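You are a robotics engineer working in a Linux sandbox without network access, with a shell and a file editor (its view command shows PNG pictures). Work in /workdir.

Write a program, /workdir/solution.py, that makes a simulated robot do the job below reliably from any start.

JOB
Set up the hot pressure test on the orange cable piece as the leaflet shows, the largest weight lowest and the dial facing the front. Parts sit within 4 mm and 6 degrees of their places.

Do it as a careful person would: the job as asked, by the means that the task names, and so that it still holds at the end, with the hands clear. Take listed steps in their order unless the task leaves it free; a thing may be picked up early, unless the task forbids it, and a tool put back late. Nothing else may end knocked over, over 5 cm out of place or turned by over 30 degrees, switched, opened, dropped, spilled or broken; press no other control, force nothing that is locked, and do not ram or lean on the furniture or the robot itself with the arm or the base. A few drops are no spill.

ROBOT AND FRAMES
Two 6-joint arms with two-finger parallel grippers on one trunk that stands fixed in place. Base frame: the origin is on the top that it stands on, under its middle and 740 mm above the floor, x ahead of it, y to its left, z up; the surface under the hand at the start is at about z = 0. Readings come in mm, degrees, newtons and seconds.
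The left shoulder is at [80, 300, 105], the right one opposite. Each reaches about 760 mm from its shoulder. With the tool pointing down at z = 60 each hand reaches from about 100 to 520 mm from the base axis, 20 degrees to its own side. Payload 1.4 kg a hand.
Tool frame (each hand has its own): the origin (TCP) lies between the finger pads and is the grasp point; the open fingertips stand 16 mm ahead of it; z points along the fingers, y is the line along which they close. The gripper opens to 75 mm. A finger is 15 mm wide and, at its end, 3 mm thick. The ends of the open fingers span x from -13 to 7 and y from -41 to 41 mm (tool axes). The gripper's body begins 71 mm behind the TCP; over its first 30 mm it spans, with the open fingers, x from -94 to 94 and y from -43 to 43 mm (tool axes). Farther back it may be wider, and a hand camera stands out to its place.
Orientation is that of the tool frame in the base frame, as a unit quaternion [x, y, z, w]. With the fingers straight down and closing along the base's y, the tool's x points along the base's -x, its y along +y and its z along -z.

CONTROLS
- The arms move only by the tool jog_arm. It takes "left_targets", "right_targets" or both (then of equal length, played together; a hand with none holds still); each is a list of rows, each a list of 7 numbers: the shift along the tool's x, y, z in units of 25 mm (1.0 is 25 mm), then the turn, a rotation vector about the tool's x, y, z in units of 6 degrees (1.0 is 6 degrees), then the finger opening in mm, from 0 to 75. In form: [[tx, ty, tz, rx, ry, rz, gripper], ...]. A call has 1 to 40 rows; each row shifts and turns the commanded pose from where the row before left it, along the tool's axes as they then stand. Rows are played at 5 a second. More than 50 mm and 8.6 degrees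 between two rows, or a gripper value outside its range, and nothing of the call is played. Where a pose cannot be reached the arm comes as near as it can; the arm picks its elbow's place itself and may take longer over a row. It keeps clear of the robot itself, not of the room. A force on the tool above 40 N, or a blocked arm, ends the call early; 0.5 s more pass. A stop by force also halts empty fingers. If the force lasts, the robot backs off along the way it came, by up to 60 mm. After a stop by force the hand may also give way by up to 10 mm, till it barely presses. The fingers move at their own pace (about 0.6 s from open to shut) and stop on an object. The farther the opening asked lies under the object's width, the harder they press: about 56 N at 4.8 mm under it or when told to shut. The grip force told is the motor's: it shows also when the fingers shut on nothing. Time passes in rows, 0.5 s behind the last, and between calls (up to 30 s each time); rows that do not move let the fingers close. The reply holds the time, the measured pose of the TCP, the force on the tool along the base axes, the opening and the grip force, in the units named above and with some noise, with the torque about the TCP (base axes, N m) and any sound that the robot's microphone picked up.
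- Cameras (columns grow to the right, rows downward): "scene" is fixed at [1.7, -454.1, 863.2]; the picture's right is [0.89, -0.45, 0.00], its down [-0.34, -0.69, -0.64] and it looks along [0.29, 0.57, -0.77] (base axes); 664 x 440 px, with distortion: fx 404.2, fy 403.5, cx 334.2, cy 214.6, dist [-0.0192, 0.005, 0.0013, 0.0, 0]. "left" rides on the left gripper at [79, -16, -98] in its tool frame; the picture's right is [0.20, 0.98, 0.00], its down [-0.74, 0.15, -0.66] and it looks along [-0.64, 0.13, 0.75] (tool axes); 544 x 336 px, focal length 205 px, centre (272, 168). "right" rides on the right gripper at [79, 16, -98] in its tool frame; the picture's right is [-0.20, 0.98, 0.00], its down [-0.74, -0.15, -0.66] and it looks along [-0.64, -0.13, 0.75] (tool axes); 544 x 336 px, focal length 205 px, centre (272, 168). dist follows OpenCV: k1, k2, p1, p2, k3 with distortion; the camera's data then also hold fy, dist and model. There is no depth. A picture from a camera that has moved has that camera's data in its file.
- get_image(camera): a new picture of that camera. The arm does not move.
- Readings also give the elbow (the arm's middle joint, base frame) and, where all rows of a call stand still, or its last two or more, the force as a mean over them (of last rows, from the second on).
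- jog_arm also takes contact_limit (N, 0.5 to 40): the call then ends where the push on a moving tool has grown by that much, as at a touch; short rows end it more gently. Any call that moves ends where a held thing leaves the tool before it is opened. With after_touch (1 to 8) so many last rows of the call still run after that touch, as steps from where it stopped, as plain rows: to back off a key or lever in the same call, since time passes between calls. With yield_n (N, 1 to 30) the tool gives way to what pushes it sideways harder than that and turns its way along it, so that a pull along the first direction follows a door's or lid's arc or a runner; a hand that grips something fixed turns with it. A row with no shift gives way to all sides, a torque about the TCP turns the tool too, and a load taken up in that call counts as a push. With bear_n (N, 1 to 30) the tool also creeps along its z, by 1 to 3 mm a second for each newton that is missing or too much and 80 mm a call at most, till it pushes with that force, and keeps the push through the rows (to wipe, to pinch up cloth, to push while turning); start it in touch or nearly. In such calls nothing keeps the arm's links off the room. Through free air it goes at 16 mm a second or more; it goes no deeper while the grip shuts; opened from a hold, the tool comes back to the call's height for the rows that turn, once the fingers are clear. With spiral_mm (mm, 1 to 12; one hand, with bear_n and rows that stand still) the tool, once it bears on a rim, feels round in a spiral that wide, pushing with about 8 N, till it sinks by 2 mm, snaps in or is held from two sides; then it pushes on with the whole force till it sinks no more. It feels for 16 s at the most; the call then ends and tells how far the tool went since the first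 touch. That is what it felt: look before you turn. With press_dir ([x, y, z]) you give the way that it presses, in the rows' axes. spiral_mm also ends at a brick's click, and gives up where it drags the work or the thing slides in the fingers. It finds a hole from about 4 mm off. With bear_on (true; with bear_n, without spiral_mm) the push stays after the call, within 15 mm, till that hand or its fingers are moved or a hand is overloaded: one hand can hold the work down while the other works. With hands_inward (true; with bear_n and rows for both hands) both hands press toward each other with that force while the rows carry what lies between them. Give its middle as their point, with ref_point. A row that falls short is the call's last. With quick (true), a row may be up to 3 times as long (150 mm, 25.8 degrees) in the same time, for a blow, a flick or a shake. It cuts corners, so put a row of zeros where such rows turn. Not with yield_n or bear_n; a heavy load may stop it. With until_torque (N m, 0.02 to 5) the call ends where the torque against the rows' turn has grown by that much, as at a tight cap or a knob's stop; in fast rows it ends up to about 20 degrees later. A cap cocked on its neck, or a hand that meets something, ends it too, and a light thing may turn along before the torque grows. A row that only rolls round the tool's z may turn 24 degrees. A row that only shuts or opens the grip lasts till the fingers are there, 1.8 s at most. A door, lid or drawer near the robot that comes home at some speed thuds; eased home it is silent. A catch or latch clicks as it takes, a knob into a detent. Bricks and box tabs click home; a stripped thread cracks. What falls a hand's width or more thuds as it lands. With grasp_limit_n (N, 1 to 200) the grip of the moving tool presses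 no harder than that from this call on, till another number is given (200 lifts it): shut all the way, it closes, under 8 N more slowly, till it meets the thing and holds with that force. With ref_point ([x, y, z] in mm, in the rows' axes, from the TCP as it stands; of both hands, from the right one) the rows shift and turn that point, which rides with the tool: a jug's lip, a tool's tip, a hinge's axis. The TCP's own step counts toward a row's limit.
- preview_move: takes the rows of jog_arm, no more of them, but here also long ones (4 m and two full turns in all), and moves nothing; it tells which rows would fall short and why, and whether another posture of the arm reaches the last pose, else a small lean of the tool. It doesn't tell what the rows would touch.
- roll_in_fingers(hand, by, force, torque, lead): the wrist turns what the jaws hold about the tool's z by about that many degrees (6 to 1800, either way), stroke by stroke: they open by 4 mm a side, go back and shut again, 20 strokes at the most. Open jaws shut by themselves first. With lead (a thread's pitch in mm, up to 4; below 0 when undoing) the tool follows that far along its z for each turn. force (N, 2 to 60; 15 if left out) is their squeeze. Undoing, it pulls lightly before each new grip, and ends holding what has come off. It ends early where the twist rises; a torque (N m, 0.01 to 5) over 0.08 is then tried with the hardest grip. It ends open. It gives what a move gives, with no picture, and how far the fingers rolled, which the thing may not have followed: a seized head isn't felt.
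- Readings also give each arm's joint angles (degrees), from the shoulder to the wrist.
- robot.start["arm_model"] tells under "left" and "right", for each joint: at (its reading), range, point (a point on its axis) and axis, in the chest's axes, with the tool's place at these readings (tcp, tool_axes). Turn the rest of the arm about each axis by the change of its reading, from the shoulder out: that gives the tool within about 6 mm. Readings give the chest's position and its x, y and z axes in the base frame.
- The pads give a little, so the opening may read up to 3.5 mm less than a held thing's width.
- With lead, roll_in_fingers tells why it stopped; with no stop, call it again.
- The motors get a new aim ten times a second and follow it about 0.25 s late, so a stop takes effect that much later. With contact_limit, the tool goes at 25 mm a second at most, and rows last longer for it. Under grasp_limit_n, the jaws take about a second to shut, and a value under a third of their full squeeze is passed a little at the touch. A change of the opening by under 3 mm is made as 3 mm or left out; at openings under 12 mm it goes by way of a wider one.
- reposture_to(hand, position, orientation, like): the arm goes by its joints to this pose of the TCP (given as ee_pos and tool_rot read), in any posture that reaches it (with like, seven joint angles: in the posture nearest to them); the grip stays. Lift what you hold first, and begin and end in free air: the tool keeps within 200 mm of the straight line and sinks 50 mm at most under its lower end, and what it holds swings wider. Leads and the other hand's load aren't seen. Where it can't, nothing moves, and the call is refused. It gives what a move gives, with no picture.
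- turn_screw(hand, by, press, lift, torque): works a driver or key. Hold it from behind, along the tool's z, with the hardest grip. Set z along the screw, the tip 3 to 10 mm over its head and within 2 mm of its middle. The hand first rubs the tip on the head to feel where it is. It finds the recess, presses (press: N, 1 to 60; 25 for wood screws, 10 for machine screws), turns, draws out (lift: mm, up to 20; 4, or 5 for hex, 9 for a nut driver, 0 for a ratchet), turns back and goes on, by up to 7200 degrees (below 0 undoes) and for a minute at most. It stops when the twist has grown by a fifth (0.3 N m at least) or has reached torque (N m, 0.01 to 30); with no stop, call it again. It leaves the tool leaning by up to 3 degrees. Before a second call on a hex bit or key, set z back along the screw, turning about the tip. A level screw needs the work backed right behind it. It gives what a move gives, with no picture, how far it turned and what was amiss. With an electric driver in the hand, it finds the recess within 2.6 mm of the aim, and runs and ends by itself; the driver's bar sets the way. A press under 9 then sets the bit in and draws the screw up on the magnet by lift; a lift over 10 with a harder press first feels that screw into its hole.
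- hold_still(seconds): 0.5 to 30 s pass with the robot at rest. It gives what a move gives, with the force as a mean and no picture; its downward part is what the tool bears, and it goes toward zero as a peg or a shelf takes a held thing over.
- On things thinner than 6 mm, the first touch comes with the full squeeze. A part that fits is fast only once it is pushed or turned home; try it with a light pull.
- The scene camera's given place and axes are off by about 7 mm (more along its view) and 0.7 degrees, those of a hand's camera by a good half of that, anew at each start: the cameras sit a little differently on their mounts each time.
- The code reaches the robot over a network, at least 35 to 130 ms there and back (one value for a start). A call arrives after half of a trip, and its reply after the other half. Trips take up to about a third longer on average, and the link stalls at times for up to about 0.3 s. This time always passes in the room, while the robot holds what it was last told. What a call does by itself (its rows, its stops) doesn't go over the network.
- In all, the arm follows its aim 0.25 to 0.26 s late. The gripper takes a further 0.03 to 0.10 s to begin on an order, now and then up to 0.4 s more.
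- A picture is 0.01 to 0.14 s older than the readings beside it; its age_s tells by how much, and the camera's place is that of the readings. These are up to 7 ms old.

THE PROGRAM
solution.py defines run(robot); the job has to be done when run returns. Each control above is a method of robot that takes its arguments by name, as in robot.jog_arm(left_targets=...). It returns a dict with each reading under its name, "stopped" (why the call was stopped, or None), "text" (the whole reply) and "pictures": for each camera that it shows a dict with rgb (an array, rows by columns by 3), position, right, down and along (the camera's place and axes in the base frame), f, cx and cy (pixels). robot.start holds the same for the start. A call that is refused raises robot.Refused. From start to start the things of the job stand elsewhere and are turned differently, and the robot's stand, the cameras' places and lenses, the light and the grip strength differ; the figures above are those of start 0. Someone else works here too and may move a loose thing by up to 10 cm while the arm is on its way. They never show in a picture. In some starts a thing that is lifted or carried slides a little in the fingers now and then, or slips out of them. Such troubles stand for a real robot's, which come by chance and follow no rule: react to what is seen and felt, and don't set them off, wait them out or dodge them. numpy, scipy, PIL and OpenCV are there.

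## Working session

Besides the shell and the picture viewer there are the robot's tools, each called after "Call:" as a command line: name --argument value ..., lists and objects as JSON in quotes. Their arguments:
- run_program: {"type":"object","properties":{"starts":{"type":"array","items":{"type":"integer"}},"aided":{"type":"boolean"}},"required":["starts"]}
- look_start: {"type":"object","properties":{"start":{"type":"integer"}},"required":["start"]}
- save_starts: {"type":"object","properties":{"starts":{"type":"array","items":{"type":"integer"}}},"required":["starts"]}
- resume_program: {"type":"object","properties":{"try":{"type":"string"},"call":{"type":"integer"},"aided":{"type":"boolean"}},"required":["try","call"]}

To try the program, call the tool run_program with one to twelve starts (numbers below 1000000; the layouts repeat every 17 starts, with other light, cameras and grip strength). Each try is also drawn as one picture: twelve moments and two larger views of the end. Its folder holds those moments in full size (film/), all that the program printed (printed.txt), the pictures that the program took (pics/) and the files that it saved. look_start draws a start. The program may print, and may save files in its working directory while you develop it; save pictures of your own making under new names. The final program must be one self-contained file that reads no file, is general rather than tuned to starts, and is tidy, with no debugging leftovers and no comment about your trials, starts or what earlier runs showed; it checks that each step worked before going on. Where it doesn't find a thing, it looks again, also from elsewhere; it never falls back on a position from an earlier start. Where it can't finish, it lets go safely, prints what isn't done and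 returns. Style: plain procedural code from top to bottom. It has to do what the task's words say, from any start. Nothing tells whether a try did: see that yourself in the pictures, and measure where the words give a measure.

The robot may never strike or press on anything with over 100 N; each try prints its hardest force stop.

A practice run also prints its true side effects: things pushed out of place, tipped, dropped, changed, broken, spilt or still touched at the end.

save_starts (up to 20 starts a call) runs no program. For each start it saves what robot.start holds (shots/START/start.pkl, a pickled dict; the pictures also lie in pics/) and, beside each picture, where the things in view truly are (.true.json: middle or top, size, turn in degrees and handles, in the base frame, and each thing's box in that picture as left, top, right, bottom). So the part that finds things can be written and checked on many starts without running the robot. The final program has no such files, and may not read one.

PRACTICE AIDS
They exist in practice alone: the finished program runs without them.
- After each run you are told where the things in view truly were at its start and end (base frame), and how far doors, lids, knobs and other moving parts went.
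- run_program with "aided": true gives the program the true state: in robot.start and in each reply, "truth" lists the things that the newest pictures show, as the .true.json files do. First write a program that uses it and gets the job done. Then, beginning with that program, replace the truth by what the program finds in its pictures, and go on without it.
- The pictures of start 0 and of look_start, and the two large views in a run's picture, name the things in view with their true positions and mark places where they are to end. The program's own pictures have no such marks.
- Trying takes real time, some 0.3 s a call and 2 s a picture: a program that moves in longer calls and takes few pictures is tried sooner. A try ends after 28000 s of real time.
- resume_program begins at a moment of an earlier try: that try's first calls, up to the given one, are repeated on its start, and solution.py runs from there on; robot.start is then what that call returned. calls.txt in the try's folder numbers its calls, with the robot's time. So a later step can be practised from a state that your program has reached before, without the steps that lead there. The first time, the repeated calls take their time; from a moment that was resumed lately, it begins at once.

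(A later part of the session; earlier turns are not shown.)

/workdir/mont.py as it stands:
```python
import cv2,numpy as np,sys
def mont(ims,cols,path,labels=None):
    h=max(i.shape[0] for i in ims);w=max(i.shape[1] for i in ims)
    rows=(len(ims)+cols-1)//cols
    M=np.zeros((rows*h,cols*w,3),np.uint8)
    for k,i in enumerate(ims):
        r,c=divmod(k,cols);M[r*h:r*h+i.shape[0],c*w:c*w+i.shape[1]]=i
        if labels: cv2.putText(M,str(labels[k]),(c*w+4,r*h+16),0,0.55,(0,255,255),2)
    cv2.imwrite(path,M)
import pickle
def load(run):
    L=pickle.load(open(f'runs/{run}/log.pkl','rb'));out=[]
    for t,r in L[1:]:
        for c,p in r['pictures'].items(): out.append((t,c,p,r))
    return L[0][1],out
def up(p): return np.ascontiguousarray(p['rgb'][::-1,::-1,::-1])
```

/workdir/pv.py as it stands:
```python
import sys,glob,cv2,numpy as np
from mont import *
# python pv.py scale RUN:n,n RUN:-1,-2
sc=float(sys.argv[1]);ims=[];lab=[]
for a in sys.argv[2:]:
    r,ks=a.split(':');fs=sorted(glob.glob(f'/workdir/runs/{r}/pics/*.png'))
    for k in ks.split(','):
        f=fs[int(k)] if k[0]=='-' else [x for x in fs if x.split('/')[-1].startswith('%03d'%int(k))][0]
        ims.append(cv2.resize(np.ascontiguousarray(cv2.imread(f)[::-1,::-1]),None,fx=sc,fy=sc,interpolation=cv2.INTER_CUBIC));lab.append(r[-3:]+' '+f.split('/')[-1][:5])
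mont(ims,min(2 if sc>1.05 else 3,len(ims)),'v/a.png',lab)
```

View /workdir/runs/041_start177/film.png

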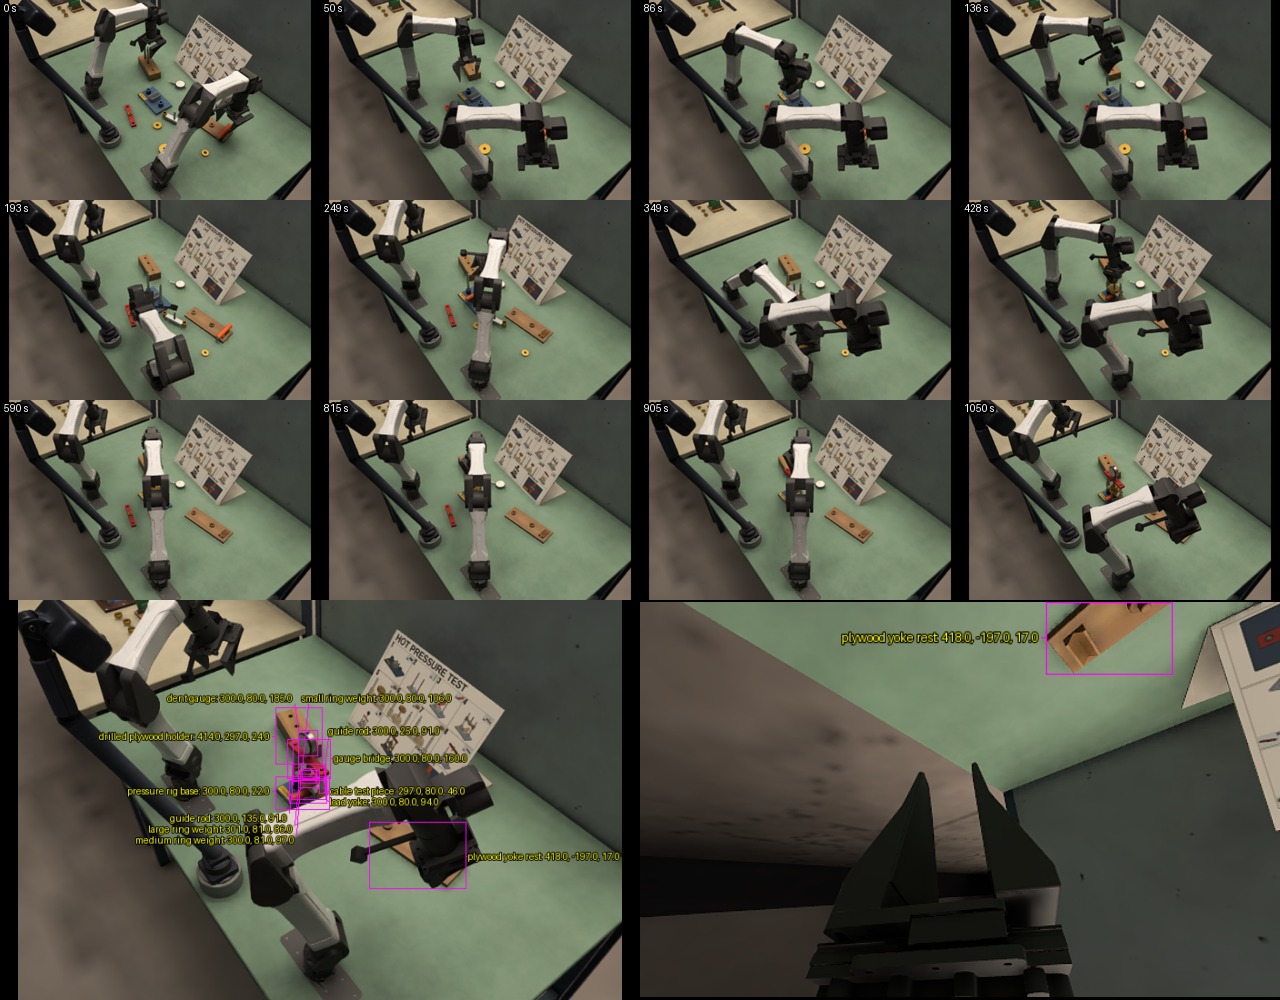

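```bash
cd /workdir && cat src/d_job.py | head -700
```

```text
# ---------------------------------------------------------------- grasps and seats

def grasps(point, azimuths, leans, width, best_lean, room=None, extra=0):
    """Tool poses that pinch a thing at this point. room is how far below it the fingertips may go."""
    table = []
    for azimuth in azimuths:
        for lean in leans:
            cos, sin = np.cos(np.radians(lean)), np.sin(np.radians(lean))
            depths, aside = (0, 5, 9, 12.5), 0
            if room is not None:
                aside = np.clip(lean / 8, -3, 3)
                depths = [max(16.5 + ((6.5 - abs(aside)) * abs(sin) - room) / cos, 0)]
            for depth in depths:
                pose = shift(*point) @ turn('z', azimuth) @ turn('y', -lean) @ DOWN @ shift(-aside, 0, -depth)
                table.append((pose, width, extra + ((lean - best_lean) / 25) ** 2 + 0.3 * depth * (room is None)))
    return table


def from_the_side(height):
    """Grasps of a level bar at this height by its upper and lower faces, for when it has fallen over."""
    return [(shift(x, 0, height) @ turn('x', 90) @ pose, width, cost) for x in (-30, 30)
            for pose, width, cost in grasps((0, 0, 0), [0, 180], range(-30, 31, 15), 12, 0, 9, 24)]


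ROUND, HALVES = turn('z', np.arange(0, 360, 15)), turn('z', np.array([0, 180]))
THICKNESS = dict(zip(WEIGHTS, (12, 9.5, 8)))
GRASPS = {
    'cable': [grasp for x in (-39, 39) for grasp in grasps((x, 0, 0), [0], range(-30, 61, 15), 22, 15)],
    'yoke': grasps((0, 0, 60), range(0, 180, 15), range(-105, 106, 15), 10, 20) + from_the_side(18),
    'bridge': grasps((0, 0, 6), [0], range(-45, 46, 9), 24, 10, 5)
    + grasps((0, 0, 17), range(0, 180, 15), range(-36, 37, 9), 17, 10, 4, 4)
    + grasps((0, 0, 17), range(0, 180, 15), (45, 52), 17, 10, 4, 24) + from_the_side(6),
    'gauge': grasps((0, 0, 21), [-90, 90], range(-130, 131, 10), 53, 50)
    + grasps((0, 0, 21), [0, 180], (-90, -70, -50, *range(0, 101, 10)), 20, 50)
    + [(shift(z=21) @ turn('y', skew) @ pose, width, cost) for skew in (-55, -30, 30, 55)
       for pose, width, cost in grasps((0, 0, 0), [-90, 90], (65, 90, 115), 53, 90, extra=12)],
}
GRASPS.update({name: grasps((0, 0, 100), [0], range(-110, 111, 10), 12, 20)
               + grasps((0, 0, 75), [0], range(40, 111, 10), 12, 20) for name in RODS})
GRASPS.update({name: grasps((0, 0, THICKNESS[name] / 2), [0], range(-60, 41, 5), width, 5, THICKNESS[name] / 2 - 1)
               + grasps((0, 0, THICKNESS[name] / 2), [0], (-85, 60, 85, 110), width, 60, extra=24)[::2]
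               for name, width in zip(WEIGHTS, (52, 42, 32))})
# The turns that leave a thing as it was.
SAME = {name: ROUND for name in RODS + WEIGHTS}
SAME.update(yoke=HALVES, bridge=HALVES, gauge=ROUND[:1],
            cable=(HALVES[:, None] @ turn('x', np.arange(0, 360, 15))).reshape(-1, 4, 4))
# In the leaflet's order: the height of each part's seat, and how far above it the part first meets its guides.
SEATS = {'outer rod': (14.5, 27), 'inner rod': (14.5, 27), 'cable': (45.6, 9), 'yoke': (56.5, 106.5),
         'large weight': (80, 51), 'medium weight': (92, 39), 'small weight': (101.7, 29.5),
         'bridge': (149, 18), 'gauge': (185, 40)}
GUIDES = dict(zip(SEATS, ['base'] * 3 + [RODS[0]] + ['yoke'] * 3 + [RODS[0], 'bridge']))
SOCKETS = {}


def seat_of(name):
    """Where a part belongs. The dial faces the side of the base that has the label."""
    yaw = 90 if name == 'cable' else 180 if name == 'gauge' and ROOM['front'] < 0 else 0
    return pose_of('base') @ shift(SOCKETS.get(name, 0), 0, SEATS[name][0]) @ turn('z', yaw)


def foot_of(name, pose, stem=54):
    """The point of a part at this pose that goes into its guides first, or for the gauge, so far down its stem."""
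    return pose[:3] @ [0, 0, -stem * (name == 'gauge'), 1]


def mouth_of(name):
    """Where a part has to be as it first meets what guides it."""
    pose = seat_of(name) @ shift(z=SEATS[name][1])
    if name in ('yoke', 'bridge'):
        tops = np.array([pose_of(rod)[:3] @ [0, 0, 153, 1] for rod in RODS])
        x, y, _ = (tops[1] - tops[0]) @ pose[:3, :3]
        pose = frame(tops.mean(0), pose[:3, :3]) @ turn('z', np.degrees(np.arctan(y / x)))
        return pose @ shift(z=-4.5 if name == 'yoke' else -0.5)
    if name in WEIGHTS:
        return frame(pose_of('yoke')[:3] @ [0, 0, 74.5, 1], pose[:3, :3])
    if name == 'gauge':
        return frame(pose_of('bridge')[:3] @ [0, 0, 22, 1], pose[:3, :3]) @ shift(z=54)
    return pose


def most_like(name, pose, model):
    """Of the poses in which a thing is just as in this one, the one that is turned most like the model."""
    spins = SAME[name]
    if len(spins) > 2:
        spins = (HALVES[:, None] @ turn('x' if name == 'cable' else 'z', np.arange(360))).reshape(-1, 4, 4)
    return (pose @ spins)[np.linalg.norm(step_between(model, pose @ spins)[:, 3:], axis=1).argmin()]


def seated(name, slack=0):
    """Whether a part was seen in its place; the slack, from 0 to 1, widens the limits.

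    Guides leave less play than the camera's error, and a part that has missed them is far off."""
    if name not in present() or THINGS[name]['on'] != 'base':
        return False
    off = step_between(most_like(name, seat_of(name), pose_of(name)), pose_of(name))
    trace('seated?', name, off)  # dev
    return (np.hypot(*off[:2]) < (2 + 2 * slack if name == 'cable' else 7) and off[2] < 4.5
            and np.hypot(*off[3:5]) < 6 + 3 * slack and abs(off[5]) < 3 + 3 * slack)


# ---------------------------------------------------------------- planning

# The points of a hand that are the first to meet the top.
OUTPOSTS = np.array([[x, y, z] for x, z in ((0, 16), (-94, -66), (95, -98)) for y in (-16, 16)], float)


def note_setback(hand, tool):
    """Note a posture in which something went wrong, to shun it from now on."""
    ARMS[hand]['setbacks'] = np.vstack([ARMS[hand]['setbacks'], np.nan_to_num(angles_for(hand, tool))])


def rate(hand, name, tools, gap, lift):
    """Merit of taking or leaving a thing with the tool at these poses; below 0 it can't be done."""
    shape = tools.shape[:-2]
    tools, gap = tools.reshape(-1, 4, 4), np.broadcast_to(gap, shape).ravel()
    merit = np.full(len(tools), -99.)
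    rows = np.flatnonzero((tools[:, 2, 2] < 0.2) & (carry(tools, OUTPOSTS)[..., 2].min(1) > -5))
    rows = rows[joint_room(angles_for(hand, tools[rows])) > 1]
    if not len(rows):
        return merit.reshape(shape)
    q = angles_for(hand, np.stack([tools[rows] @ shift(z=-back) for back in (0, 20, 45)]
                                  + [shift(z=lift * share) @ tools[rows] for share in (0.5, 1)], 1))
    room = joint_room(q).min(1) + 6 * (THINGS[name]['on'] == hand)
    for width in np.unique(gap):
        able = np.flatnonzero((gap[rows] == width) & (room > 1))
        for some in (able[k:k + 400] for k in range(0, len(able), 400)):
            clear = clearance(hand, q[some].reshape(-1, 6), width, [name, OTHER[hand]]).reshape(-1, 5)
            clear = (clear - [0, 1, 2, 2, 2]).min(1)
            strain = np.interp(q[some, :, 2].min(1), [14, 38, 55], [16, 2, 0]) + np.abs(q[some, 0, 4]) / 30
            ease = 30 - 60 / np.clip(clear, 2.5, 30) - strain - 12 / np.minimum(room[some], 12)
            setbacks = (np.abs(q[some, :1] - ARMS[hand]['setbacks']).max(2) < 14).sum(1)
            merit[rows[some]] = np.where(clear > 2.5, np.maximum(ease, 0.1) - 9 * setbacks, clear - 10)
    return merit.reshape(shape)


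@cache
def grasp_table(name):
    """The grasps in which the open hand clears the thing. A narrow miss or a poor view of its foot costs extra."""
    table = []
    for grasp, width, cost in GRASPS[name]:
        balls = hand_balls('left', min(width + 20, 75))
        points = carry(grasp @ shift(z=-np.array([0, 20, 45])), balls[:, :3])
        room = (np.min([distance(solid, points) for solid in SHAPES[name]], 0) - balls[:, 3]).min()
        _, along, depth = foot_of(name, inverse(grasp @ camera_seat('left')))
        if room > (0.5 if name == 'bridge' else 4):
            table.append((grasp, width, cost + 3 * max(4 - room, 0) + 10 * ramp(abs(along) / max(depth, 1), 0.5, 0.8)))
    return table


def lift_of(name, on, pose):
    """How far a thing at this pose has to go straight up to be free of this bearer."""
    if on == 'base':
        return seat_of(name)[2, 3] + SEATS[name][1] + 12 - pose[2, 3]
    return 52 if on == 'holder' else 30


def opening_for(name, width, on):
    return np.minimum(np.add(width, 10 if on == 'base' and name != 'gauge' else 20), 75)


def rate_grasps(hand, name, poses, on, tools, widths, costs):
    """Merit of each of these grasps, for the thing at each of these poses."""
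    lift = lift_of(name, on, poses[0])
    merit = rate(hand, name, poses[:, None] @ np.array(tools), opening_for(name, widths, on), lift)
    return np.where(merit > 0, 30 + merit - np.array(costs) / 2, -999)


def ways_to_hold(name, pose, on, handicap=0):
    """The ways to hold a thing at this pose, each with its merit, hand, tool pose in the thing and width."""
    tools, widths, costs = zip(*grasp_table(name))
    ways = []
    for hand in SIDE:
        merit = rate_grasps(hand, name, pose @ SAME[name], on, tools, widths, costs)
        ways += [dict(merit=merit[:, k].max() - handicap, hand=hand, grasp=SAME[name][merit[:, k].argmax()] @ tools[k],
                      width=widths[k], cost=costs[k], pose=pose) for k in np.flatnonzero(merit.max(0) > 0)]
    return ways


def best_ways(name, ways, poses, on):
    """For each pose, the best of these ways to hold a thing that serves there too: merit, index and spin."""
    spins = SAME[name]
    merit = np.full((len(poses) * len(spins), len(ways) + 1), -999.)
    for hand in SIDE:
        own = [k for k, way in enumerate(ways) if way['hand'] == hand]
        if own:
            there, *grasps = ([ways[k][key] for k in own] for key in ('merit', 'grasp', 'width', 'cost'))
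            merit[:, own] = there + rate_grasps(hand, name, (poses[:, None] @ spins).reshape(-1, 4, 4), on, *grasps)
    merit = merit.reshape(len(poses), -1)
    spin, index = np.divmod(merit.argmax(1), len(ways) + 1)
    return merit.max(1), index, spins[spin]


def free_poses(name, hands=tuple(SIDE)):
    """Poses in which a thing can be laid down on clear green top, at spots spread over these arms' reach."""
    room = np.min([ROOM['space'] - 25, FOOT_DISTANCE - 100, np.hypot(GRID[..., 0] + 20, GRID[..., 1]) - 70], 0)
    for other in set(THINGS) - {name}:
        local = carry(inverse(pose_of(other)), GRID + [0, 0, 8])
        room = np.min([room] + [distance(solid, local) for solid in SHAPES[other]], 0)
    ends = corners(SHAPES[name])
    middle = (ends.min(0) + ends.max(0)) / 2
    reach = np.min([np.linalg.norm(GRID - arm_foot(hand)[:3, 3], axis=2) for hand in hands], 0)
    merit = np.minimum(room - np.linalg.norm(ends - middle, axis=1).max(), 57) - 0.075 * np.abs(reach - 300)
    usable = (reach < 430) & (room > 35) & (cv2.blur(np.float32(ROOM['green'] > 0), (9, 9)) > 0.6)
    lies = {'yoke': LIES[name][1:], 'gauge': LIES[name], 'cable': LIES[name][1:]}.get(name, LIES[name][:1])
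    poses = [np.zeros((0, 4, 4))]
    while usable.any() and len(poses) < 10 * len(lies):
        spot = GRID[usable][merit[usable].argmax()]
        for lie in lies:
            lie = frame(-(lie[:3] @ [*middle, 1]) * [1, 1, 0]) @ lie
            poses.append(frame(spot) @ ROUND[::24 if name in WEIGHTS else 2] @ lie)
        usable &= np.linalg.norm(GRID - spot, axis=2) > 110
    poses = np.vstack(poses)
    return poses[room[cells_of(carry(poses, ends))].min(1) > 15]


def assorted(ways):
    """The best few ways of each hand, and some of the others."""
    hands = [sorted((way for way in ways if way['hand'] == hand), key=lambda way: -way['merit']) for hand in SIDE]
    return [way for own in hands for way in own[:3] + own[3::len(own) // 12 + 1]]


def ways_to_finish(name):
    """The ways to hold a part in its seat. If need be, a weight slides the last bit by itself, and the gauge
    goes in askew and is turned from there."""
    ways = ways_to_hold(name, seat_of(name), 'base')
    if name in WEIGHTS:
        ways += ways_to_hold(name, shift(z=9) @ seat_of(name), 'base', 12)
    if name == 'gauge':
        askew = seat_of(name) @ ROUND[2:-1]
        for pose, merit in zip(askew, best_ways(name, assorted(ways), askew, 'base')[0]):
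            if merit > 0:
                ways += ways_to_hold(name, pose, 'base', 18 + max(105 - merit, 0))
    return ways


def plan(name):
    """A hand, grasp and width to take a part with, and the pose and bearer to bring it to.

    That is its seat if one grasp serves well at both ends, and else a place on the top to grasp it anew."""
    pose, on, finals, step = pose_of(name), THINGS[name]['on'], ways_to_finish(name), None
    (best,), (index,), (spin,) = best_ways(name, finals, pose[None], on)
    trace('direct', name, len(finals), best)  # dev
    if best > 0:
        way = finals[index]
        step = way['hand'], spin @ way['grasp'], way['width'], way['pose'], 'base'
    if best < 80 and finals and len(poses := free_poses(name)):
        ways = assorted(ways_to_hold(name, pose, on))
        there, choice, _ = best_ways(name, ways, poses, None)
        onward = best_ways(name, assorted(finals), poses, None)[0]
        central = ramp(np.linalg.norm(poses[:, :3, 3] - MIDDLE, axis=1), 500, 0)
        halfway = np.random.uniform(20, 25, len(poses)) + 10 * central
        shaky = (name == 'yoke') & (poses[:, 2, 2] > 0.5)
        merit = np.minimum(there, np.maximum(onward, halfway)) * (1 - 0.3 * shaky)
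        k = (merit + 0.2 * np.maximum(there, onward)).argmax()
        trace('via', there[k], onward[k], poses[k][:3, 3])  # dev
        if merit[k] > max(best, 0) + 15 or (ways and not step):
            way = ways[choice[k]] if there[k] > 0 else max(ways, key=lambda way: way['merit'])
            step = way['hand'], way['grasp'], way['width'], poses[k], None
    return step


# ---------------------------------------------------------------- handling

def attach(name, on, pose, spread, pivot):
    """Put a thing on a new bearer. Its spread holds for shifts along and turns about the pivot's axes."""
    put(name, on, pose, np.zeros(6))
    slopes = step_between(pose, pivot @ nudge(0.01 * np.diag(spread)) @ inverse(pivot) @ pose) / 0.01
    COVARIANCE[SLOT[name], SLOT[name]] = slopes.T @ slopes


def backed_off(hand, tool, gap, ignore):
    """The tool drawn back along its z as far as is free, up to 75 mm."""
    poses = tool @ shift(z=-np.arange(20, 76, 5))
    q = angles_for(hand, poses)
    free = joint_room(q) > 1
    free[free] = clearance(hand, q[free], gap, ignore) > 3
    return poses[max(np.append(free, False).argmin() - 1, 0)]


def find(robot, name):
    """See to it that a thing's place is known: look where it was last, then everywhere, and ever more leniently."""
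    for leniency in (0, 0.08, 0.16):
        if name in present():
            break
        ROOM.update(unseen=np.ones(HOME.shape), leniency=leniency)
< truncated lines 288-370 >
...tach(name, on, pose, spread, frame(pose[:3, 3]))
    slide(robot, hand, backed_off(hand, pose_of(hand), ARMS[hand]['gap'], [name]))
    if look(robot, hand)['seen'].get(name) is False:
        THINGS[name]['lost'] = True
    if name in ('cable', 'gauge') and on == 'base':
        inspect(robot, name, hand)


def tool_for(name, hand, pose):
    """The tool's pose that brings the held thing to this one."""
    return pose @ inverse(pose_of(name)) @ pose_of(hand)


def bring(robot, name, hand, pose):
    """Carry the held thing to this pose."""
    goal = np.clip(angles_for(hand, tool_for(name, hand, pose)), LOWEST + 2, HIGHEST - 2)
    arrived = go(robot, hand, goal)
    if not holds(robot, name, hand):
        return False
    loosen(name, 0.3 * stray_spread(name))
    return arrived


def line_up(robot, name, hand, spin, eyes):
    """Line the held part up just over its guides, by these hands' cameras."""
    for up, tolerance, looks in ((10, 1.5, eyes[:-1]), (4, 0.6, eyes)):
        for eye in looks:
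            look(robot, eye)
        off = step_between(mouth_of(name) @ spin, pose_of(name))
        trace('over', off)  # dev
        if 'base' not in present() or THINGS[name]['misses'] > 1 or np.hypot(*off[:2]) > 30 or off[2] < 0:
            return False
        tool = tool_for(name, hand, shift(z=up) @ mouth_of(name) @ spin)
        if settle(robot, hand, tool, tolerance, foot_of(name, inverse(pose_of(hand)) @ pose_of(name))) > 4 * tolerance:
            note_setback(hand, tool_for(name, hand, seat_of(name) @ spin))
            return False
    return True


def lower(robot, name, hand, pose, slack):
    """Lower the held thing to within slack of this pose. Friction holds a stretched arm back by several
    millimetres, so aim deeper until the thing gets there or the hand bears down on something."""
    deeper = 0
    for _ in range(4):
        moving = slide(robot, hand, tool_for(name, hand, shift(z=-deeper) @ pose), 4, free=False)
        lag = pose_of(name)[2, 3] - pose[2, 3]
        trace('   lag', step_between(pose, pose_of(name))[:3], ARMS[hand]['force'])  # dev
        if not moving or lag < slack or ARMS[hand]['force'][2] > 4.5 or deeper + lag > 24:
            break
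        deeper += min(lag, 6)
    return moving and lag < slack


def sink(robot, name, hand, spin, eyes, short):
    """Lower the lined-up part down its guides, to so far short of its seat. True if it can be let go."""
    way = mouth_of(name)[2, 3] - seat_of(name)[2, 3]
    for depth in np.arange(15, way - short - 6, 24):
        pose = moved(mouth_of(name), step_between(mouth_of(name), seat_of(name)) * depth / way) @ spin
        if not lower(robot, name, hand, pose, 5):
            return False
        if depth == 15 and len(eyes) > 1:
            look(robot, eyes[0])
            trace('   entered', foot_of(name, pose_of(name)) - foot_of(name, pose))  # dev
            if np.hypot(*(foot_of(name, pose_of(name)) - foot_of(name, pose))[:2]) > 5:
                return False
    for _ in range(2):
        lower(robot, name, hand, shift(z=short - 1) @ seat_of(name) @ spin, 2.5)
        for eye in eyes:
            look(robot, eye)
        off = foot_of(name, pose_of(name), 14) - foot_of(name, seat_of(name), 14)
        trace('down', step_between(seat_of(name) @ spin, pose_of(name)), ARMS[hand]['force'])  # dev
        if off[2] < np.clip(way / 3, 3.5, 13):
            return np.hypot(*off[:2]) < 7
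    return False


def lift_to(robot, name, hand, height):
    """Lift the held thing straight up to this height, even if it slides in the fingers. Gives how far it fell short.

    A loaded arm lags and droops, so aim beyond by as much as it did. Where its reach ends, lean the thing back."""
    goal, beyond = shift(z=height - pose_of(name)[2, 3]) @ pose_of(hand), np.zeros(6)
    for most in (0, 0, 5, 10):
        if (goal - pose_of(hand))[2, 3] < 6 or not holds(robot, name, hand):
            break
        poses = leant_back(hand, moved(goal, beyond) @ inverse(pose_of(hand)) @ pose_of(name), most)
        tools = tool_for(name, hand, poses)
        slide(robot, hand, tools[np.argmax(joint_room(angles_for(hand, tools)) > 0)], free=False)
        beyond += np.clip(step_between(pose_of(hand), goal), [-5, -5, -15, -3, -3, -3], [5, 5, 15, 3, 3, 3])
        trace('   lift', step_between(goal, pose_of(hand)), ARMS[hand]['force'])  # dev
        if holds(robot, name, hand):
            look(robot, hand)
            goal[2, 3] = max(goal[2, 3], height + (pose_of(hand) - pose_of(name))[2, 3])
    return (goal - pose_of(hand))[2, 3]


def insert(robot, name, hand, goal):
    """Put the held part down its guides to the goal, turned in the handiest way, and let go of it."""
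    short, aside = goal[2, 3] - seat_of(name)[2, 3], np.zeros(2)
    spins = frame([0, 0, 0], (inverse(seat_of(name)) @ goal)[:3, :3]) @ SAME[name]
    if name == 'cable':
        # Slanted fingers take it back with them a little as they let go.
        spins = spins @ shift(1.9 * pose_of(name)[:3, 0] @ pose_of(hand)[:3, 2])
    for attempt in range(7):
        if not (holds(robot, name, hand) and find(robot, 'base')) or THINGS[name]['misses'] > 3:
            return
        if set(borne_by('base')) & set(missing()):
            return
        tools = tool_for(name, hand, shift(z=short) @ seat_of(name) @ spins)
        merit = rate(hand, name, tools, ARMS[hand]['gap'] + 10, lift_of(name, 'base', goal))
        spin = shift(*aside) @ spins[merit.argmax()]
        trace('insert', name, 'merit', merit.max(), aside)  # dev
        if merit.max() < -9:
            return
        if not bring(robot, name, hand, shift(z=24) @ mouth_of(name) @ spin):
            note_setback(hand, tools[merit.argmax()])
            continue
        in_view = look(robot, hand)['seen'].get(GUIDES[name]) and name != 'gauge'
        watched = (attempt or not in_view) and second_view(robot, hand, foot_of(name, mouth_of(name)))
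        eyes = [OTHER[hand], hand] if watched else [hand]
        down = line_up(robot, name, hand, spin, eyes) and sink(robot, name, hand, spin, eyes, short)
        for part in borne_by('base'):
            loosen(part, [0.4, 0.4, 0.2, 0.4, 0.4, 0.3])
        if not holds(robot, name, hand):
            return
        if down:
            pose = shift(z=seat_of(name)[2, 3] - pose_of(name)[2, 3]) @ pose_of(name)
            let_go(robot, name, hand, 'base', pose, [1.5, 1.5, 2, 1.5, 1.5, 2])
            return
        print(f'The {name} did not go in.')
        drift = (foot_of(name, inverse(mouth_of(name)) @ pose_of(name)))[:2] - aside
        aside = -drift * min(0.6, 1.5 / np.hypot(*drift)) + np.random.normal(0, 0.7 * (attempt > 1), 2)
        loosen(name, 0.5 * stray_spread(name))
        lift_to(robot, name, hand, mouth_of(name)[2, 3] + 20)
    note_setback(hand, tools[merit.argmax()])


def turn_gauge(robot, hand, goal):
    """Turn the held gauge about its stem in the bush, until its dial faces as at the goal, and let go of it."""
    foot = pose_of('gauge')[:3, 3]
    for _ in range(3):
        arc = straight(frame(foot, pose_of('gauge')[:3, :3]), frame(foot, goal[:3, :3]), spin=2)
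        path = angles_for(hand, tool_for('gauge', hand, arc))
        if joint_room(path).min() < 0 or not follow(robot, hand, path, free=False):
            note_setback(hand, pose_of(hand))
            break
        look(robot, hand)
        trace('turned', step_between(goal, pose_of('gauge')))  # dev
        if abs(step_between(goal, pose_of('gauge'))[5]) < 1.5:
            break
    let_go(robot, 'gauge', hand, 'base', pose_of('gauge'), [1, 1, 1, 1, 1, 3])


def lay_down(robot, name, hand, poses, on=None):
    """Put the held thing down at the handiest of these poses, if any is within reach."""
    poses = (poses[:, None] @ SAME[name]).reshape(-1, 4, 4)
    for _ in range(3):
        if not (len(poses) and holds(robot, name, hand)):
            return
        lift = lift_of(name, on, poses[0])
        merit = rate(hand, name, tool_for(name, hand, poses), ARMS[hand]['gap'] + 10, lift)
        pose = poses[merit.argmax()]
        trace('lay', name, merit.max(), pose[:3, 3])  # dev
        if merit.max() < -9:
            return
        local = inverse(pose_of(on)) @ pose
        if bring(robot, name, hand, shift(z=lift + 10) @ pose):
            look(robot, hand)
            pose, foot = pose_of(on) @ local, (inverse(pose_of(hand)) @ pose_of(name))[:3, 3]
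            over = tool_for(name, hand, shift(z=47 if on else 10) @ pose)
            if settle(robot, hand, over, 1.2, foot) < (3 if on else 8):
                if not on or lower(robot, name, hand, shift(z=29) @ pose, 5):
                    lower(robot, name, hand, shift(z=-3) @ pose, 1.5)
            if holds(robot, name, hand) and pose_of(name)[2, 3] < pose[2, 3] + 8:
                let_go(robot, name, hand, on, pose, np.minimum(lying_spread(name), 4))
                return
        if holds(robot, name, hand):
            note_setback(hand, tool_for(name, hand, pose))
            lift_to(robot, name, hand, pose[2, 3] + lift)


def set_aside(robot, name, hand):
    """Free a hand of its load on any clear spot. If the fingers are in the way, it stands on an edge and tips over."""
    for tilt in (0, 15, 40, 70):
        if THINGS[name]['on'] == hand:
            poses = free_poses(name, [hand])
            if tilt:
                tilts = ROUND[::6] @ turn('x', tilt) @ inverse(ROUND[::6])
                poses = frame(poses[::3, None, :3, 3], tilts[:, :3, :3] @ poses[::3, None, :3, :3]).reshape(-1, 4, 4)
                poses[:, 2, 3] -= carry(poses, corners(SHAPES[name]))[..., 2].min(1)
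                ROOM['dropped'] = True
            lay_down(robot, name, hand, poses)


# ---------------------------------------------------------------- the job

def set_up(start):
    """Begin with no knowledge but the robot's own readings."""
    THINGS.clear()
    SOCKETS.clear()
    MEAN[:] = 0
    COVARIANCE[:] = np.diag(np.r_[ARM_SPREAD, ARM_SPREAD, np.zeros(6 * len(NAMES))] ** 2)
    ROOM.update(looks=np.zeros(HOME.shape), green=np.zeros(HOME.shape), leads=np.zeros(HOME.shape),
                unseen=np.ones(HOME.shape), front=0, dropped=False, leniency=0)
    ARMS.update(left={}, right={})
    take_readings(start)
    for hand, arm in ARMS.items():
        picture = start['pictures'][hand]
        arm.update(seat=inverse(arm['reading']) @ camera_reading(picture), command=arm['reading'], opening=75,
                   lens=(picture['f'], picture['cx'] - 0.5, picture['cy'] - 0.5), setbacks=np.zeros((0, 6)))


def survey(robot):
    """Raise both hands and look round until all things and the base's front are known."""
    for hand in SIDE:
        interpret(hand, robot.start['pictures'][hand]['rgb'])
    for hand in SIDE:
        rise(robot, hand)
        look(robot, hand)
    explore(robot, NAMES, WITHIN_REACH, 25)
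    for last in (False, False, True):
        for name in present():
            if THINGS[name]['sightings'] < 2:
                view(robot, name)
                THINGS[name]['lost'] |= last and THINGS[name]['sightings'] < 2
    explore(robot, NAMES, WITHIN_REACH, 10)
    trace('found', missing(), ROOM['front'])  # dev
    if not all(find(robot, name) for name in ('base', *RODS)):
        return False
    for _ in range(6):
        if abs(ROOM['front']) < 8:
            view(robot, 'base')
    return True


def order_of_work():
    """The leaflet's order. The rod that is the easier to take comes first and gets the farther socket."""
    rods = sorted(RODS, key=lambda rod: -max(
        (way['merit'] for way in ways_to_hold(rod, pose_of(rod), THINGS[rod]['on'])), default=0))
    nearer = 55 if (inverse(pose_of('base')) @ pose_of(rods[0]))[0, 3] > 0 else -55
    SOCKETS.update(zip(rods, (-nearer, nearer)))
    return rods + [name for name in SEATS if name not in RODS]


def view(robot, name):
    """Look at a thing from a new place."""
    ROOM['unseen'][:] = 1
    explore(robot, [None], ramp(np.linalg.norm(GRID - pose_of(name)[:3, 3] * [1, 1, 0], axis=2), 130, 60), 1)


def move_part(robot, name, hand, grasp, width, goal, on):
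    """Carry out one step of a plan. A part that can't be got to its goal is put back."""
    bearer, from_seat = THINGS[name]['on'], inverse(seat_of(name)) @ goal
    if not pick(robot, name, hand, grasp, width):
        return
    origin, tool, goal = pose_of(name), pose_of(hand), seat_of(name) @ from_seat if on else goal
    if name == 'gauge' and on == 'base' and np.linalg.norm(step_between(goal, origin)[:3]) < 6:
        turn_gauge(robot, hand, goal)
        return
    if bearer:
        brace(hand, 0.16)
    short = lift_to(robot, name, hand, origin[2, 3] + lift_of(name, bearer, origin))
    if bearer and short > 14 and holds(robot, name, hand):
        print(f'The {name} did not come free.')
        note_setback(hand, tool)
        slide(robot, hand, tool, free=False)
        let_go(robot, name, hand, bearer, origin, [2] * 6)
    elif on == 'base':
        insert(robot, name, hand, goal)
    else:
        lay_down(robot, name, hand, goal[None])
    if bearer != 'base' and (on or bearer):
        lay_down(robot, name, hand, origin[None], bearer)
    set_aside(robot, name, hand)


def mount(robot, name, earlier):
    """Get one part into its place, grasping it anew as often as that takes. The earlier ones have to be in theirs."""
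    for attempt in range(20):
        hand = THINGS.get(name, {}).get('on')
        gone = [k for k, part in enumerate(earlier) if part in missing()]
        if attempt % 6 == 5 and name in present() and hand is None:
            forget(name)
        if hand in ARMS:
            THINGS[name]['misses'] = 0
            insert(robot, name, hand, seat_of(name))
            set_aside(robot, name, hand)
        elif gone:
            if not mount(robot, earlier[gone[0]], earlier[:gone[0]]):
                return False
        elif not (find(robot, 'base') and find(robot, name)) or seated(name, attempt / 20):
            break
        elif step := plan(name):
            trace('plan', name, step[0], step[2], step[4], 'lean', np.degrees(np.arccos(-(pose_of(name) @ step[1])[2, 2])))  # dev
            move_part(robot, name, *step)
        else:
            view(robot, name)
    return seated(name, 1)


def run(robot):
    set_up(robot.start)
    try:
        if survey(robot):
            order = order_of_work()
            if all(mount(robot, name, order[:k]) for k, name in enumerate(order)):
                view(robot, 'base')
    except (robot.Refused, ValueError) as trouble:
        print('The work broke off:', trouble)
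    for hand in SIDE:
        for name in borne_by(hand):
            set_aside(robot, name, hand)
        travel(robot, hand, TUCKED + [25 * SIDE[hand], 0, 0, 0, 0, 0])
    left = [name for name in SEATS if not seated(name, 1)]
    print('Not done: ' + ', '.join(left) + ' not in place.' if left else 'The test is set up.')
```

```bash
cd /workdir && sed -n 330,480p runs/041_start177/calls.txt | cut -c1-170 | head -70; ls runs/041_start177/pics/*.png | sed 's/.*\///' | tr '\n' ' '
```

```text
330 610.0 s jog_arm
331 610.1 s get_image
332 613.3 s jog_arm
333 616.1 s jog_arm
334 616.2 s get_image
335 618.8 s jog_arm
336 620.2 s jog_arm
337 621.2 s jog_arm
338 621.3 s get_image
339 623.4 s jog_arm
340 625.0 s jog_arm
341 625.1 s get_image
342 632.6 s jog_arm
343 632.6 s get_image
344 635.4 s jog_arm
345 636.4 s jog_arm
346 636.5 s get_image
347 639.2 s jog_arm
348 640.2 s jog_arm
349 641.2 s jog_arm
350 642.2 s jog_arm
351 644.0 s jog_arm
352 645.8 s jog_arm
353 647.2 s jog_arm
354 647.3 s get_image
355 652.8 s jog_arm
356 652.9 s get_image
357 655.8 s jog_arm
358 655.9 s get_image
359 658.8 s jog_arm
360 659.8 s jog_arm
361 660.8 s jog_arm
362 661.8 s jog_arm
363 662.8 s jog_arm
364 663.8 s jog_arm
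365 665.8 s jog_arm
366 667.2 s jog_arm
367 667.3 s get_image
368 670.2 s jog_arm
369 670.3 s get_image
370 675.5 s jog_arm
371 675.6 s get_image
372 677.8 s jog_arm
373 678.8 s jog_arm
374 678.9 s get_image
375 679.9 s get_image
376 682.6 s jog_arm
377 683.6 s jog_arm
378 684.6 s jog_arm
379 686.4 s jog_arm
380 688.2 s jog_arm
381 689.6 s jog_arm
382 689.7 s get_image
383 694.7 s jog_arm
384 696.4 s jog_arm
385 696.5 s get_image
386 699.2 s jog_arm
387 700.2 s jog_arm
388 700.3 s get_image
389 703.0 s jog_arm
390 704.0 s jog_arm
391 705.0 s jog_arm
392 706.0 s jog_arm
393 707.8 s jog_arm
394 709.6 s jog_arm
395 711.0 s jog_arm
396 711.1 s get_image
397 713.9 s jog_arm
398 714.0 s get_image
399 716.8 s jog_arm
000_left.png 000_right.png 000_scene.png 002_left.png 005_right.png 007_right.png 012_left.png 015_right.png 018_left.png 020_left.png 023_left.png 025_left.png 030_left.png 033_left.png 039_left.png 042_left.png 047_left.png 057_left.png 062_left.png 067_left.png 070_left.png 074_left.png 077_left.png 082_left.png 089_left.png 092_left.png 096_right.png 098_right.png 099_left.png 103_right.png 105_right.png 106_left.png 111_left.png 116_right.png 120_right.png 124_right.png 127_right.png 133_right.png 141_right.png 145_right.png 148_right.png 150_left.png 155_right.png 158_right.png 163_right.png 165_right.png 167_right.png 174_right.png 186_right.png 190_right.png 196_left.png 201_left.png 204_left.png 206_left.png 209_left.png 214_left.png 222_left.png 227_left.png 230_left.png 234_left.png 242_left.png 244_left.png 246_left.png 255_left.png 259_left.png 262_right.png 274_right.png 281_right.png 285_right.png 290_right.png 296_right.png 298_right.png 302_right.png 308_right.png 310_right.png 312_right.png 318_right.png 321_right.png 323_right.png 328_right.png 330_right.png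 333_right.png 338_right.png 341_right.png 343_right.png 353_right.png 355_right.png 357_right.png 363_right.png 365_right.png 373_right.png 376_right.png 380_right.png 384_right.png 386_right.png 389_right.png 397_right.png 399_right.png 401_right.png 411_right.png 413_right.png 415_left.png 418_left.png 419_right.png 426_right.png 430_right.png 433_right.png 441_right.png 443_right.png 445_right.png 451_right.png 453_right.png 455_right.png 464_right.png 466_right.png 468_right.png 475_right.png 477_right.png 485_right.png 488_right.png 491_right.png 494_right.png 496_right.png 499_right.png 506_right.png 508_right.png 512_right.png 521_right.png 523_right.png 525_right.png 535_right.png 537_right.png 539_right.png 547_right.png 551_right.png 554_right.png 557_right.png 564_right.png 566_right.png 569_right.png 576_right.png 580_right.png 584_left.png 591_left.png 594_left.png 597_left.png 599_right.png 602_left.png 604_right.png 609_right.png 610_left.png 616_right.png 618_right.png 619_left.png 623_left.png 627_left.png 629_right.png 632_right.png 
```

```bash
cd /workdir && python - <<'E'
import cv2,glob,numpy as np
from mont import *
ims=[];lab=[]
for d in sorted(glob.glob('runs/041_start*')):
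    fs=sorted(glob.glob(d+'/pics/*.png'))
    ims.append(np.ascontiguousarray(cv2.imread(fs[-1])[::-1,::-1]));lab.append(d[-3:])
mont(ims,3,'v/end.png',lab)
E
```

```text
(no output)
```

View /workdir/v/end.png

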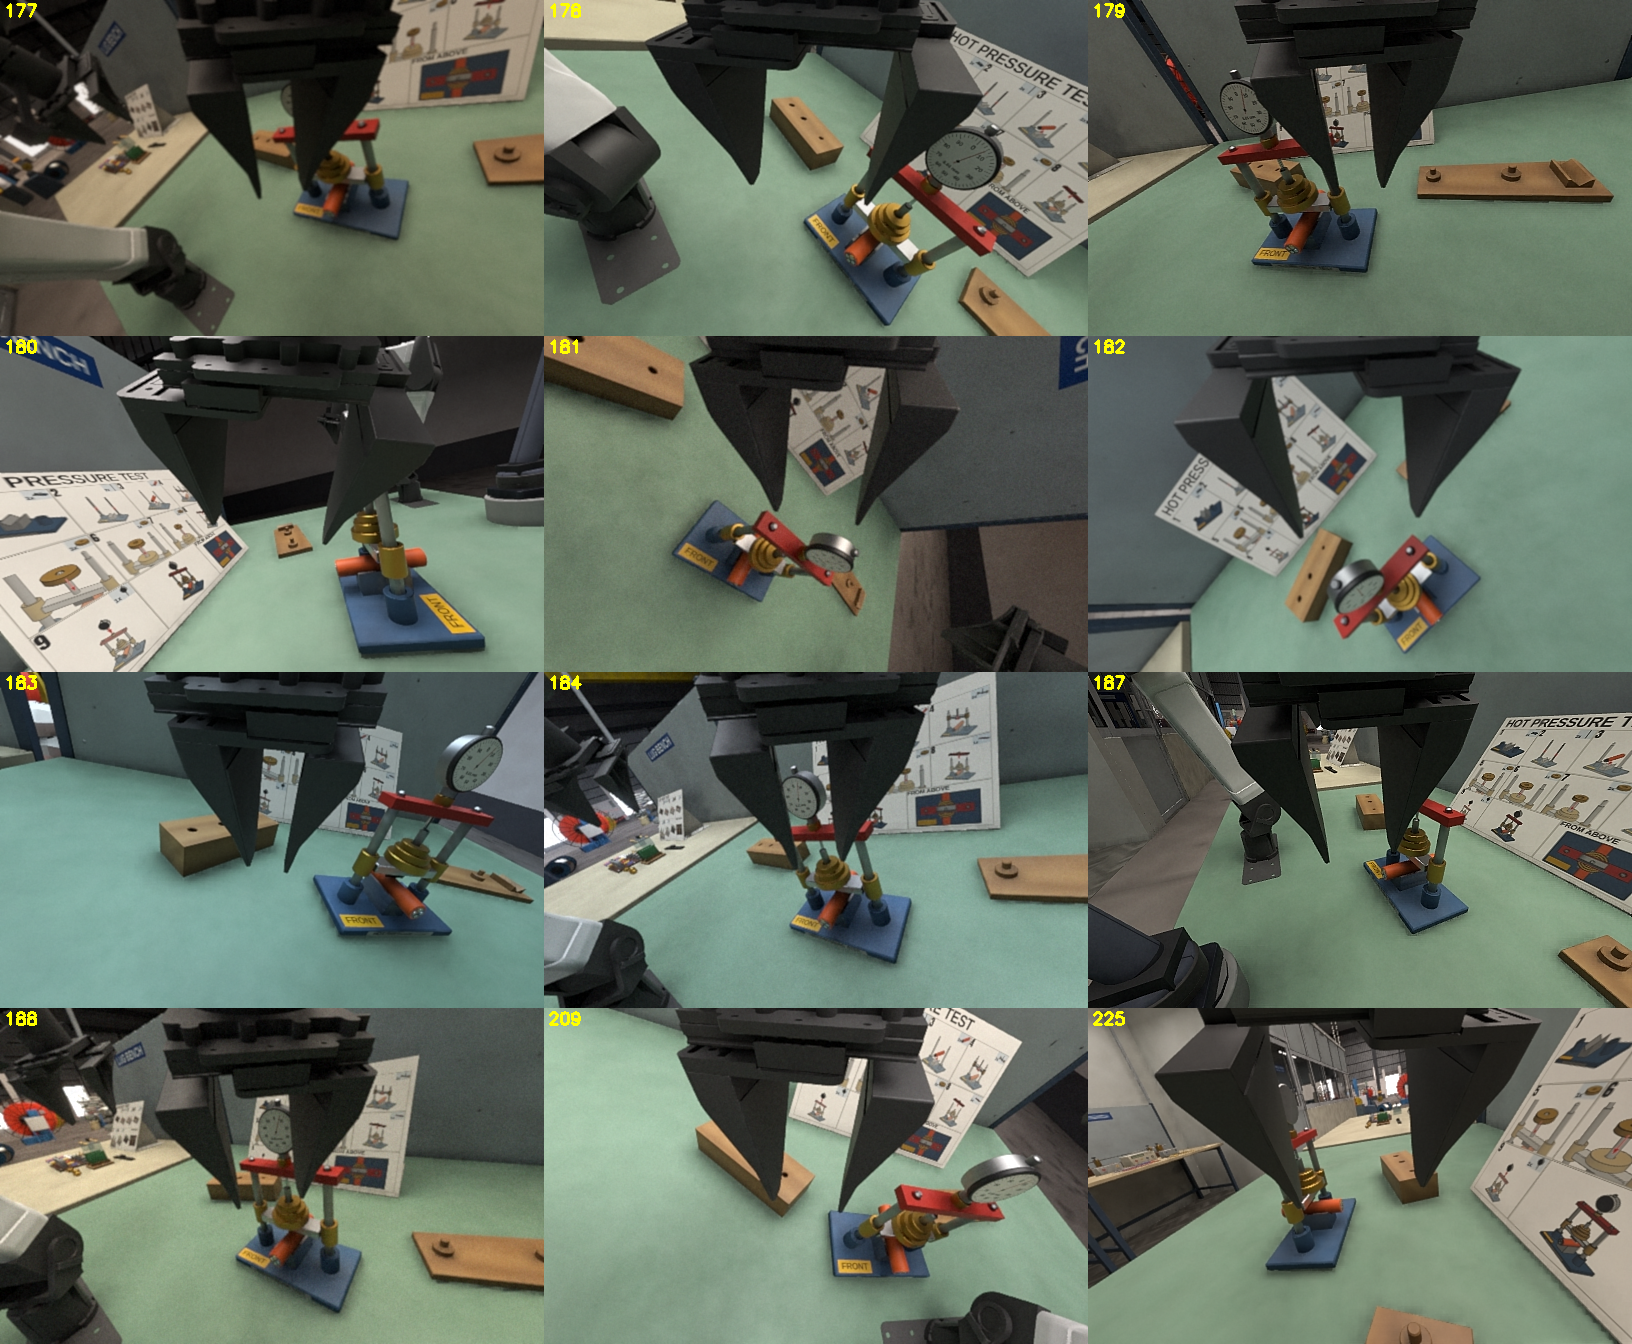

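```bash
cd /workdir && python pv.py 1 041_start177:308,310,312,318,323,328,333,338,353,363,373,397,411,451,464,475,485,535,547,551,554; sed -n 286,372p src/d_job.py
```

```text
            break
        ROOM.update(unseen=np.ones(HOME.shape), leniency=leniency)
        if name in THINGS:
            near = np.linalg.norm(GRID - pose_of(name)[:3, 3] * [1, 1, 0], axis=2)
            explore(robot, [name], ramp(near, 260, 40) ** 2, 5)
        ROOM['dropped'] |= not explore(robot, [name], WITHIN_REACH, 8)
    ROOM['leniency'] = 0
    return name in present()


def approach(robot, name, hand, grasp):
    """Bring the open fingers round a thing. False if it is not where it was, or they don't get there."""
    planned = pose_of(name)
    for final in (False, True):
        look(robot, hand)
        pose = most_like(name, pose_of(name), planned)
        trace('pick', name, 'off', step_between(planned, pose), 'to go', step_between(pose_of(hand), pose @ grasp))  # dev
        off = step_between(planned @ grasp, pose @ grasp)
        if not (final or name in present()) or np.linalg.norm(off[:3]) > 12 or np.linalg.norm(off[3:]) > 12:
            return False
        if not (final or slide(robot, hand, pose @ grasp @ shift(z=-20))) or settle(robot, hand, pose @ grasp, 1.3) > 4:
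            note_setback(hand, planned @ grasp)
            return False
    return True


def pick(robot, name, hand, grasp, width):
    """Grasp a thing. False if the fingers don't get hold of it."""
    planned, opening = pose_of(name) @ grasp, opening_for(name, width, THINGS[name]['on'])
    above = backed_off(hand, planned, opening, [OTHER[hand]])
    grip(robot, hand, opening)
    if not go(robot, hand, angles_for(hand, above)):
        note_setback(hand, planned)
        return False
    if approach(robot, name, hand, grasp):
        in_hand = inverse(pose_of(hand)) @ pose_of(name)
        grip(robot, hand, 0)
        trace('gap', ARMS[hand]['gap'], width)  # dev
        if width - 5 < ARMS[hand]['gap'] < width + 2.5:
            attach(name, hand, in_hand, [1.2, 1.5, 1.2, 2, 3, 2], np.eye(4))
            ARMS[hand]['hold'] = ARMS[hand]['gap']
            return True
        grip(robot, hand, min(max(opening, ARMS[hand]['gap'] + 10), 75))
        note_setback(hand, planned)
        THINGS[name]['lost'] = True
    slide(robot, hand, above)
    return False


def holds(robot, name, hand):
    """Whether the thing is still in the fingers. If it has just slipped out, note where to look for it."""
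    if THINGS[name]['on'] != hand:
        return False
    if ARMS[hand]['gap'] < ARMS[hand]['hold'] - 2:
        grip(robot, hand, 0)
        loosen(name, stray_spread(name))
        ARMS[hand]['hold'] = ARMS[hand]['gap']
        if name in RODS and 3.5 < ARMS[hand]['gap'] < 8.5:
            print(f'The {name} has slid down to its spigot.')
            tips = carry(inverse(pose_of(name)) @ pose_of(hand), [[-7, 0, 15], [6, 0, 15]])
            displace(name, shift(z=tips[:, 2].min() - 138))
    if ARMS[hand]['gap'] > 3.5:
        return True
    print(f'The {name} slipped out of the fingers.')
    pose, seat = pose_of(name), seat_of(name)
    if np.hypot(*(pose - seat)[:2, 3]) < 6:
        put(name, 'base', inverse(pose_of('base')) @ frame(seat[:3, 3], pose[:3, :3]), [1.5, 1.5, 3, 2, 2, 5])
        THINGS[name]['misses'] = 2
    else:
        lies = np.vstack([turn('z', np.arange(360)) @ lie for lie in LIES[name][name == 'yoke':]])
        lie = lies[np.linalg.norm(step_between(pose, lies)[:, 3:], axis=1).argmin()]
        put(name, None, frame(pose[:3, 3] * [1, 1, 0]) @ lie, lying_spread(name))
    THINGS[name]['lost'] = ROOM['dropped'] = True
    slide(robot, hand, backed_off(hand, pose_of(hand), 0, [name]))
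    grip(robot, hand, 75 if clearance(hand, ARMS[hand]['q'][None], 75, [name])[0] > 10 else 20)
    look(robot, hand)
    return False


def let_go(robot, name, hand, on, pose, spread):
    """Ease the push, open the fingers, draw the hand back and see where the thing has stayed."""
    follow(robot, hand, [ARMS[hand]['q']], free=False)
    grip(robot, hand, opening_for(name, ARMS[hand]['gap'] + 1, on))
    pose = inverse(pose_of(on)) @ pose
    attach(name, on, pose, spread, frame(pose[:3, 3]))
    slide(robot, hand, backed_off(hand, pose_of(hand), ARMS[hand]['gap'], [name]))
    if look(robot, hand)['seen'].get(name) is False:
```

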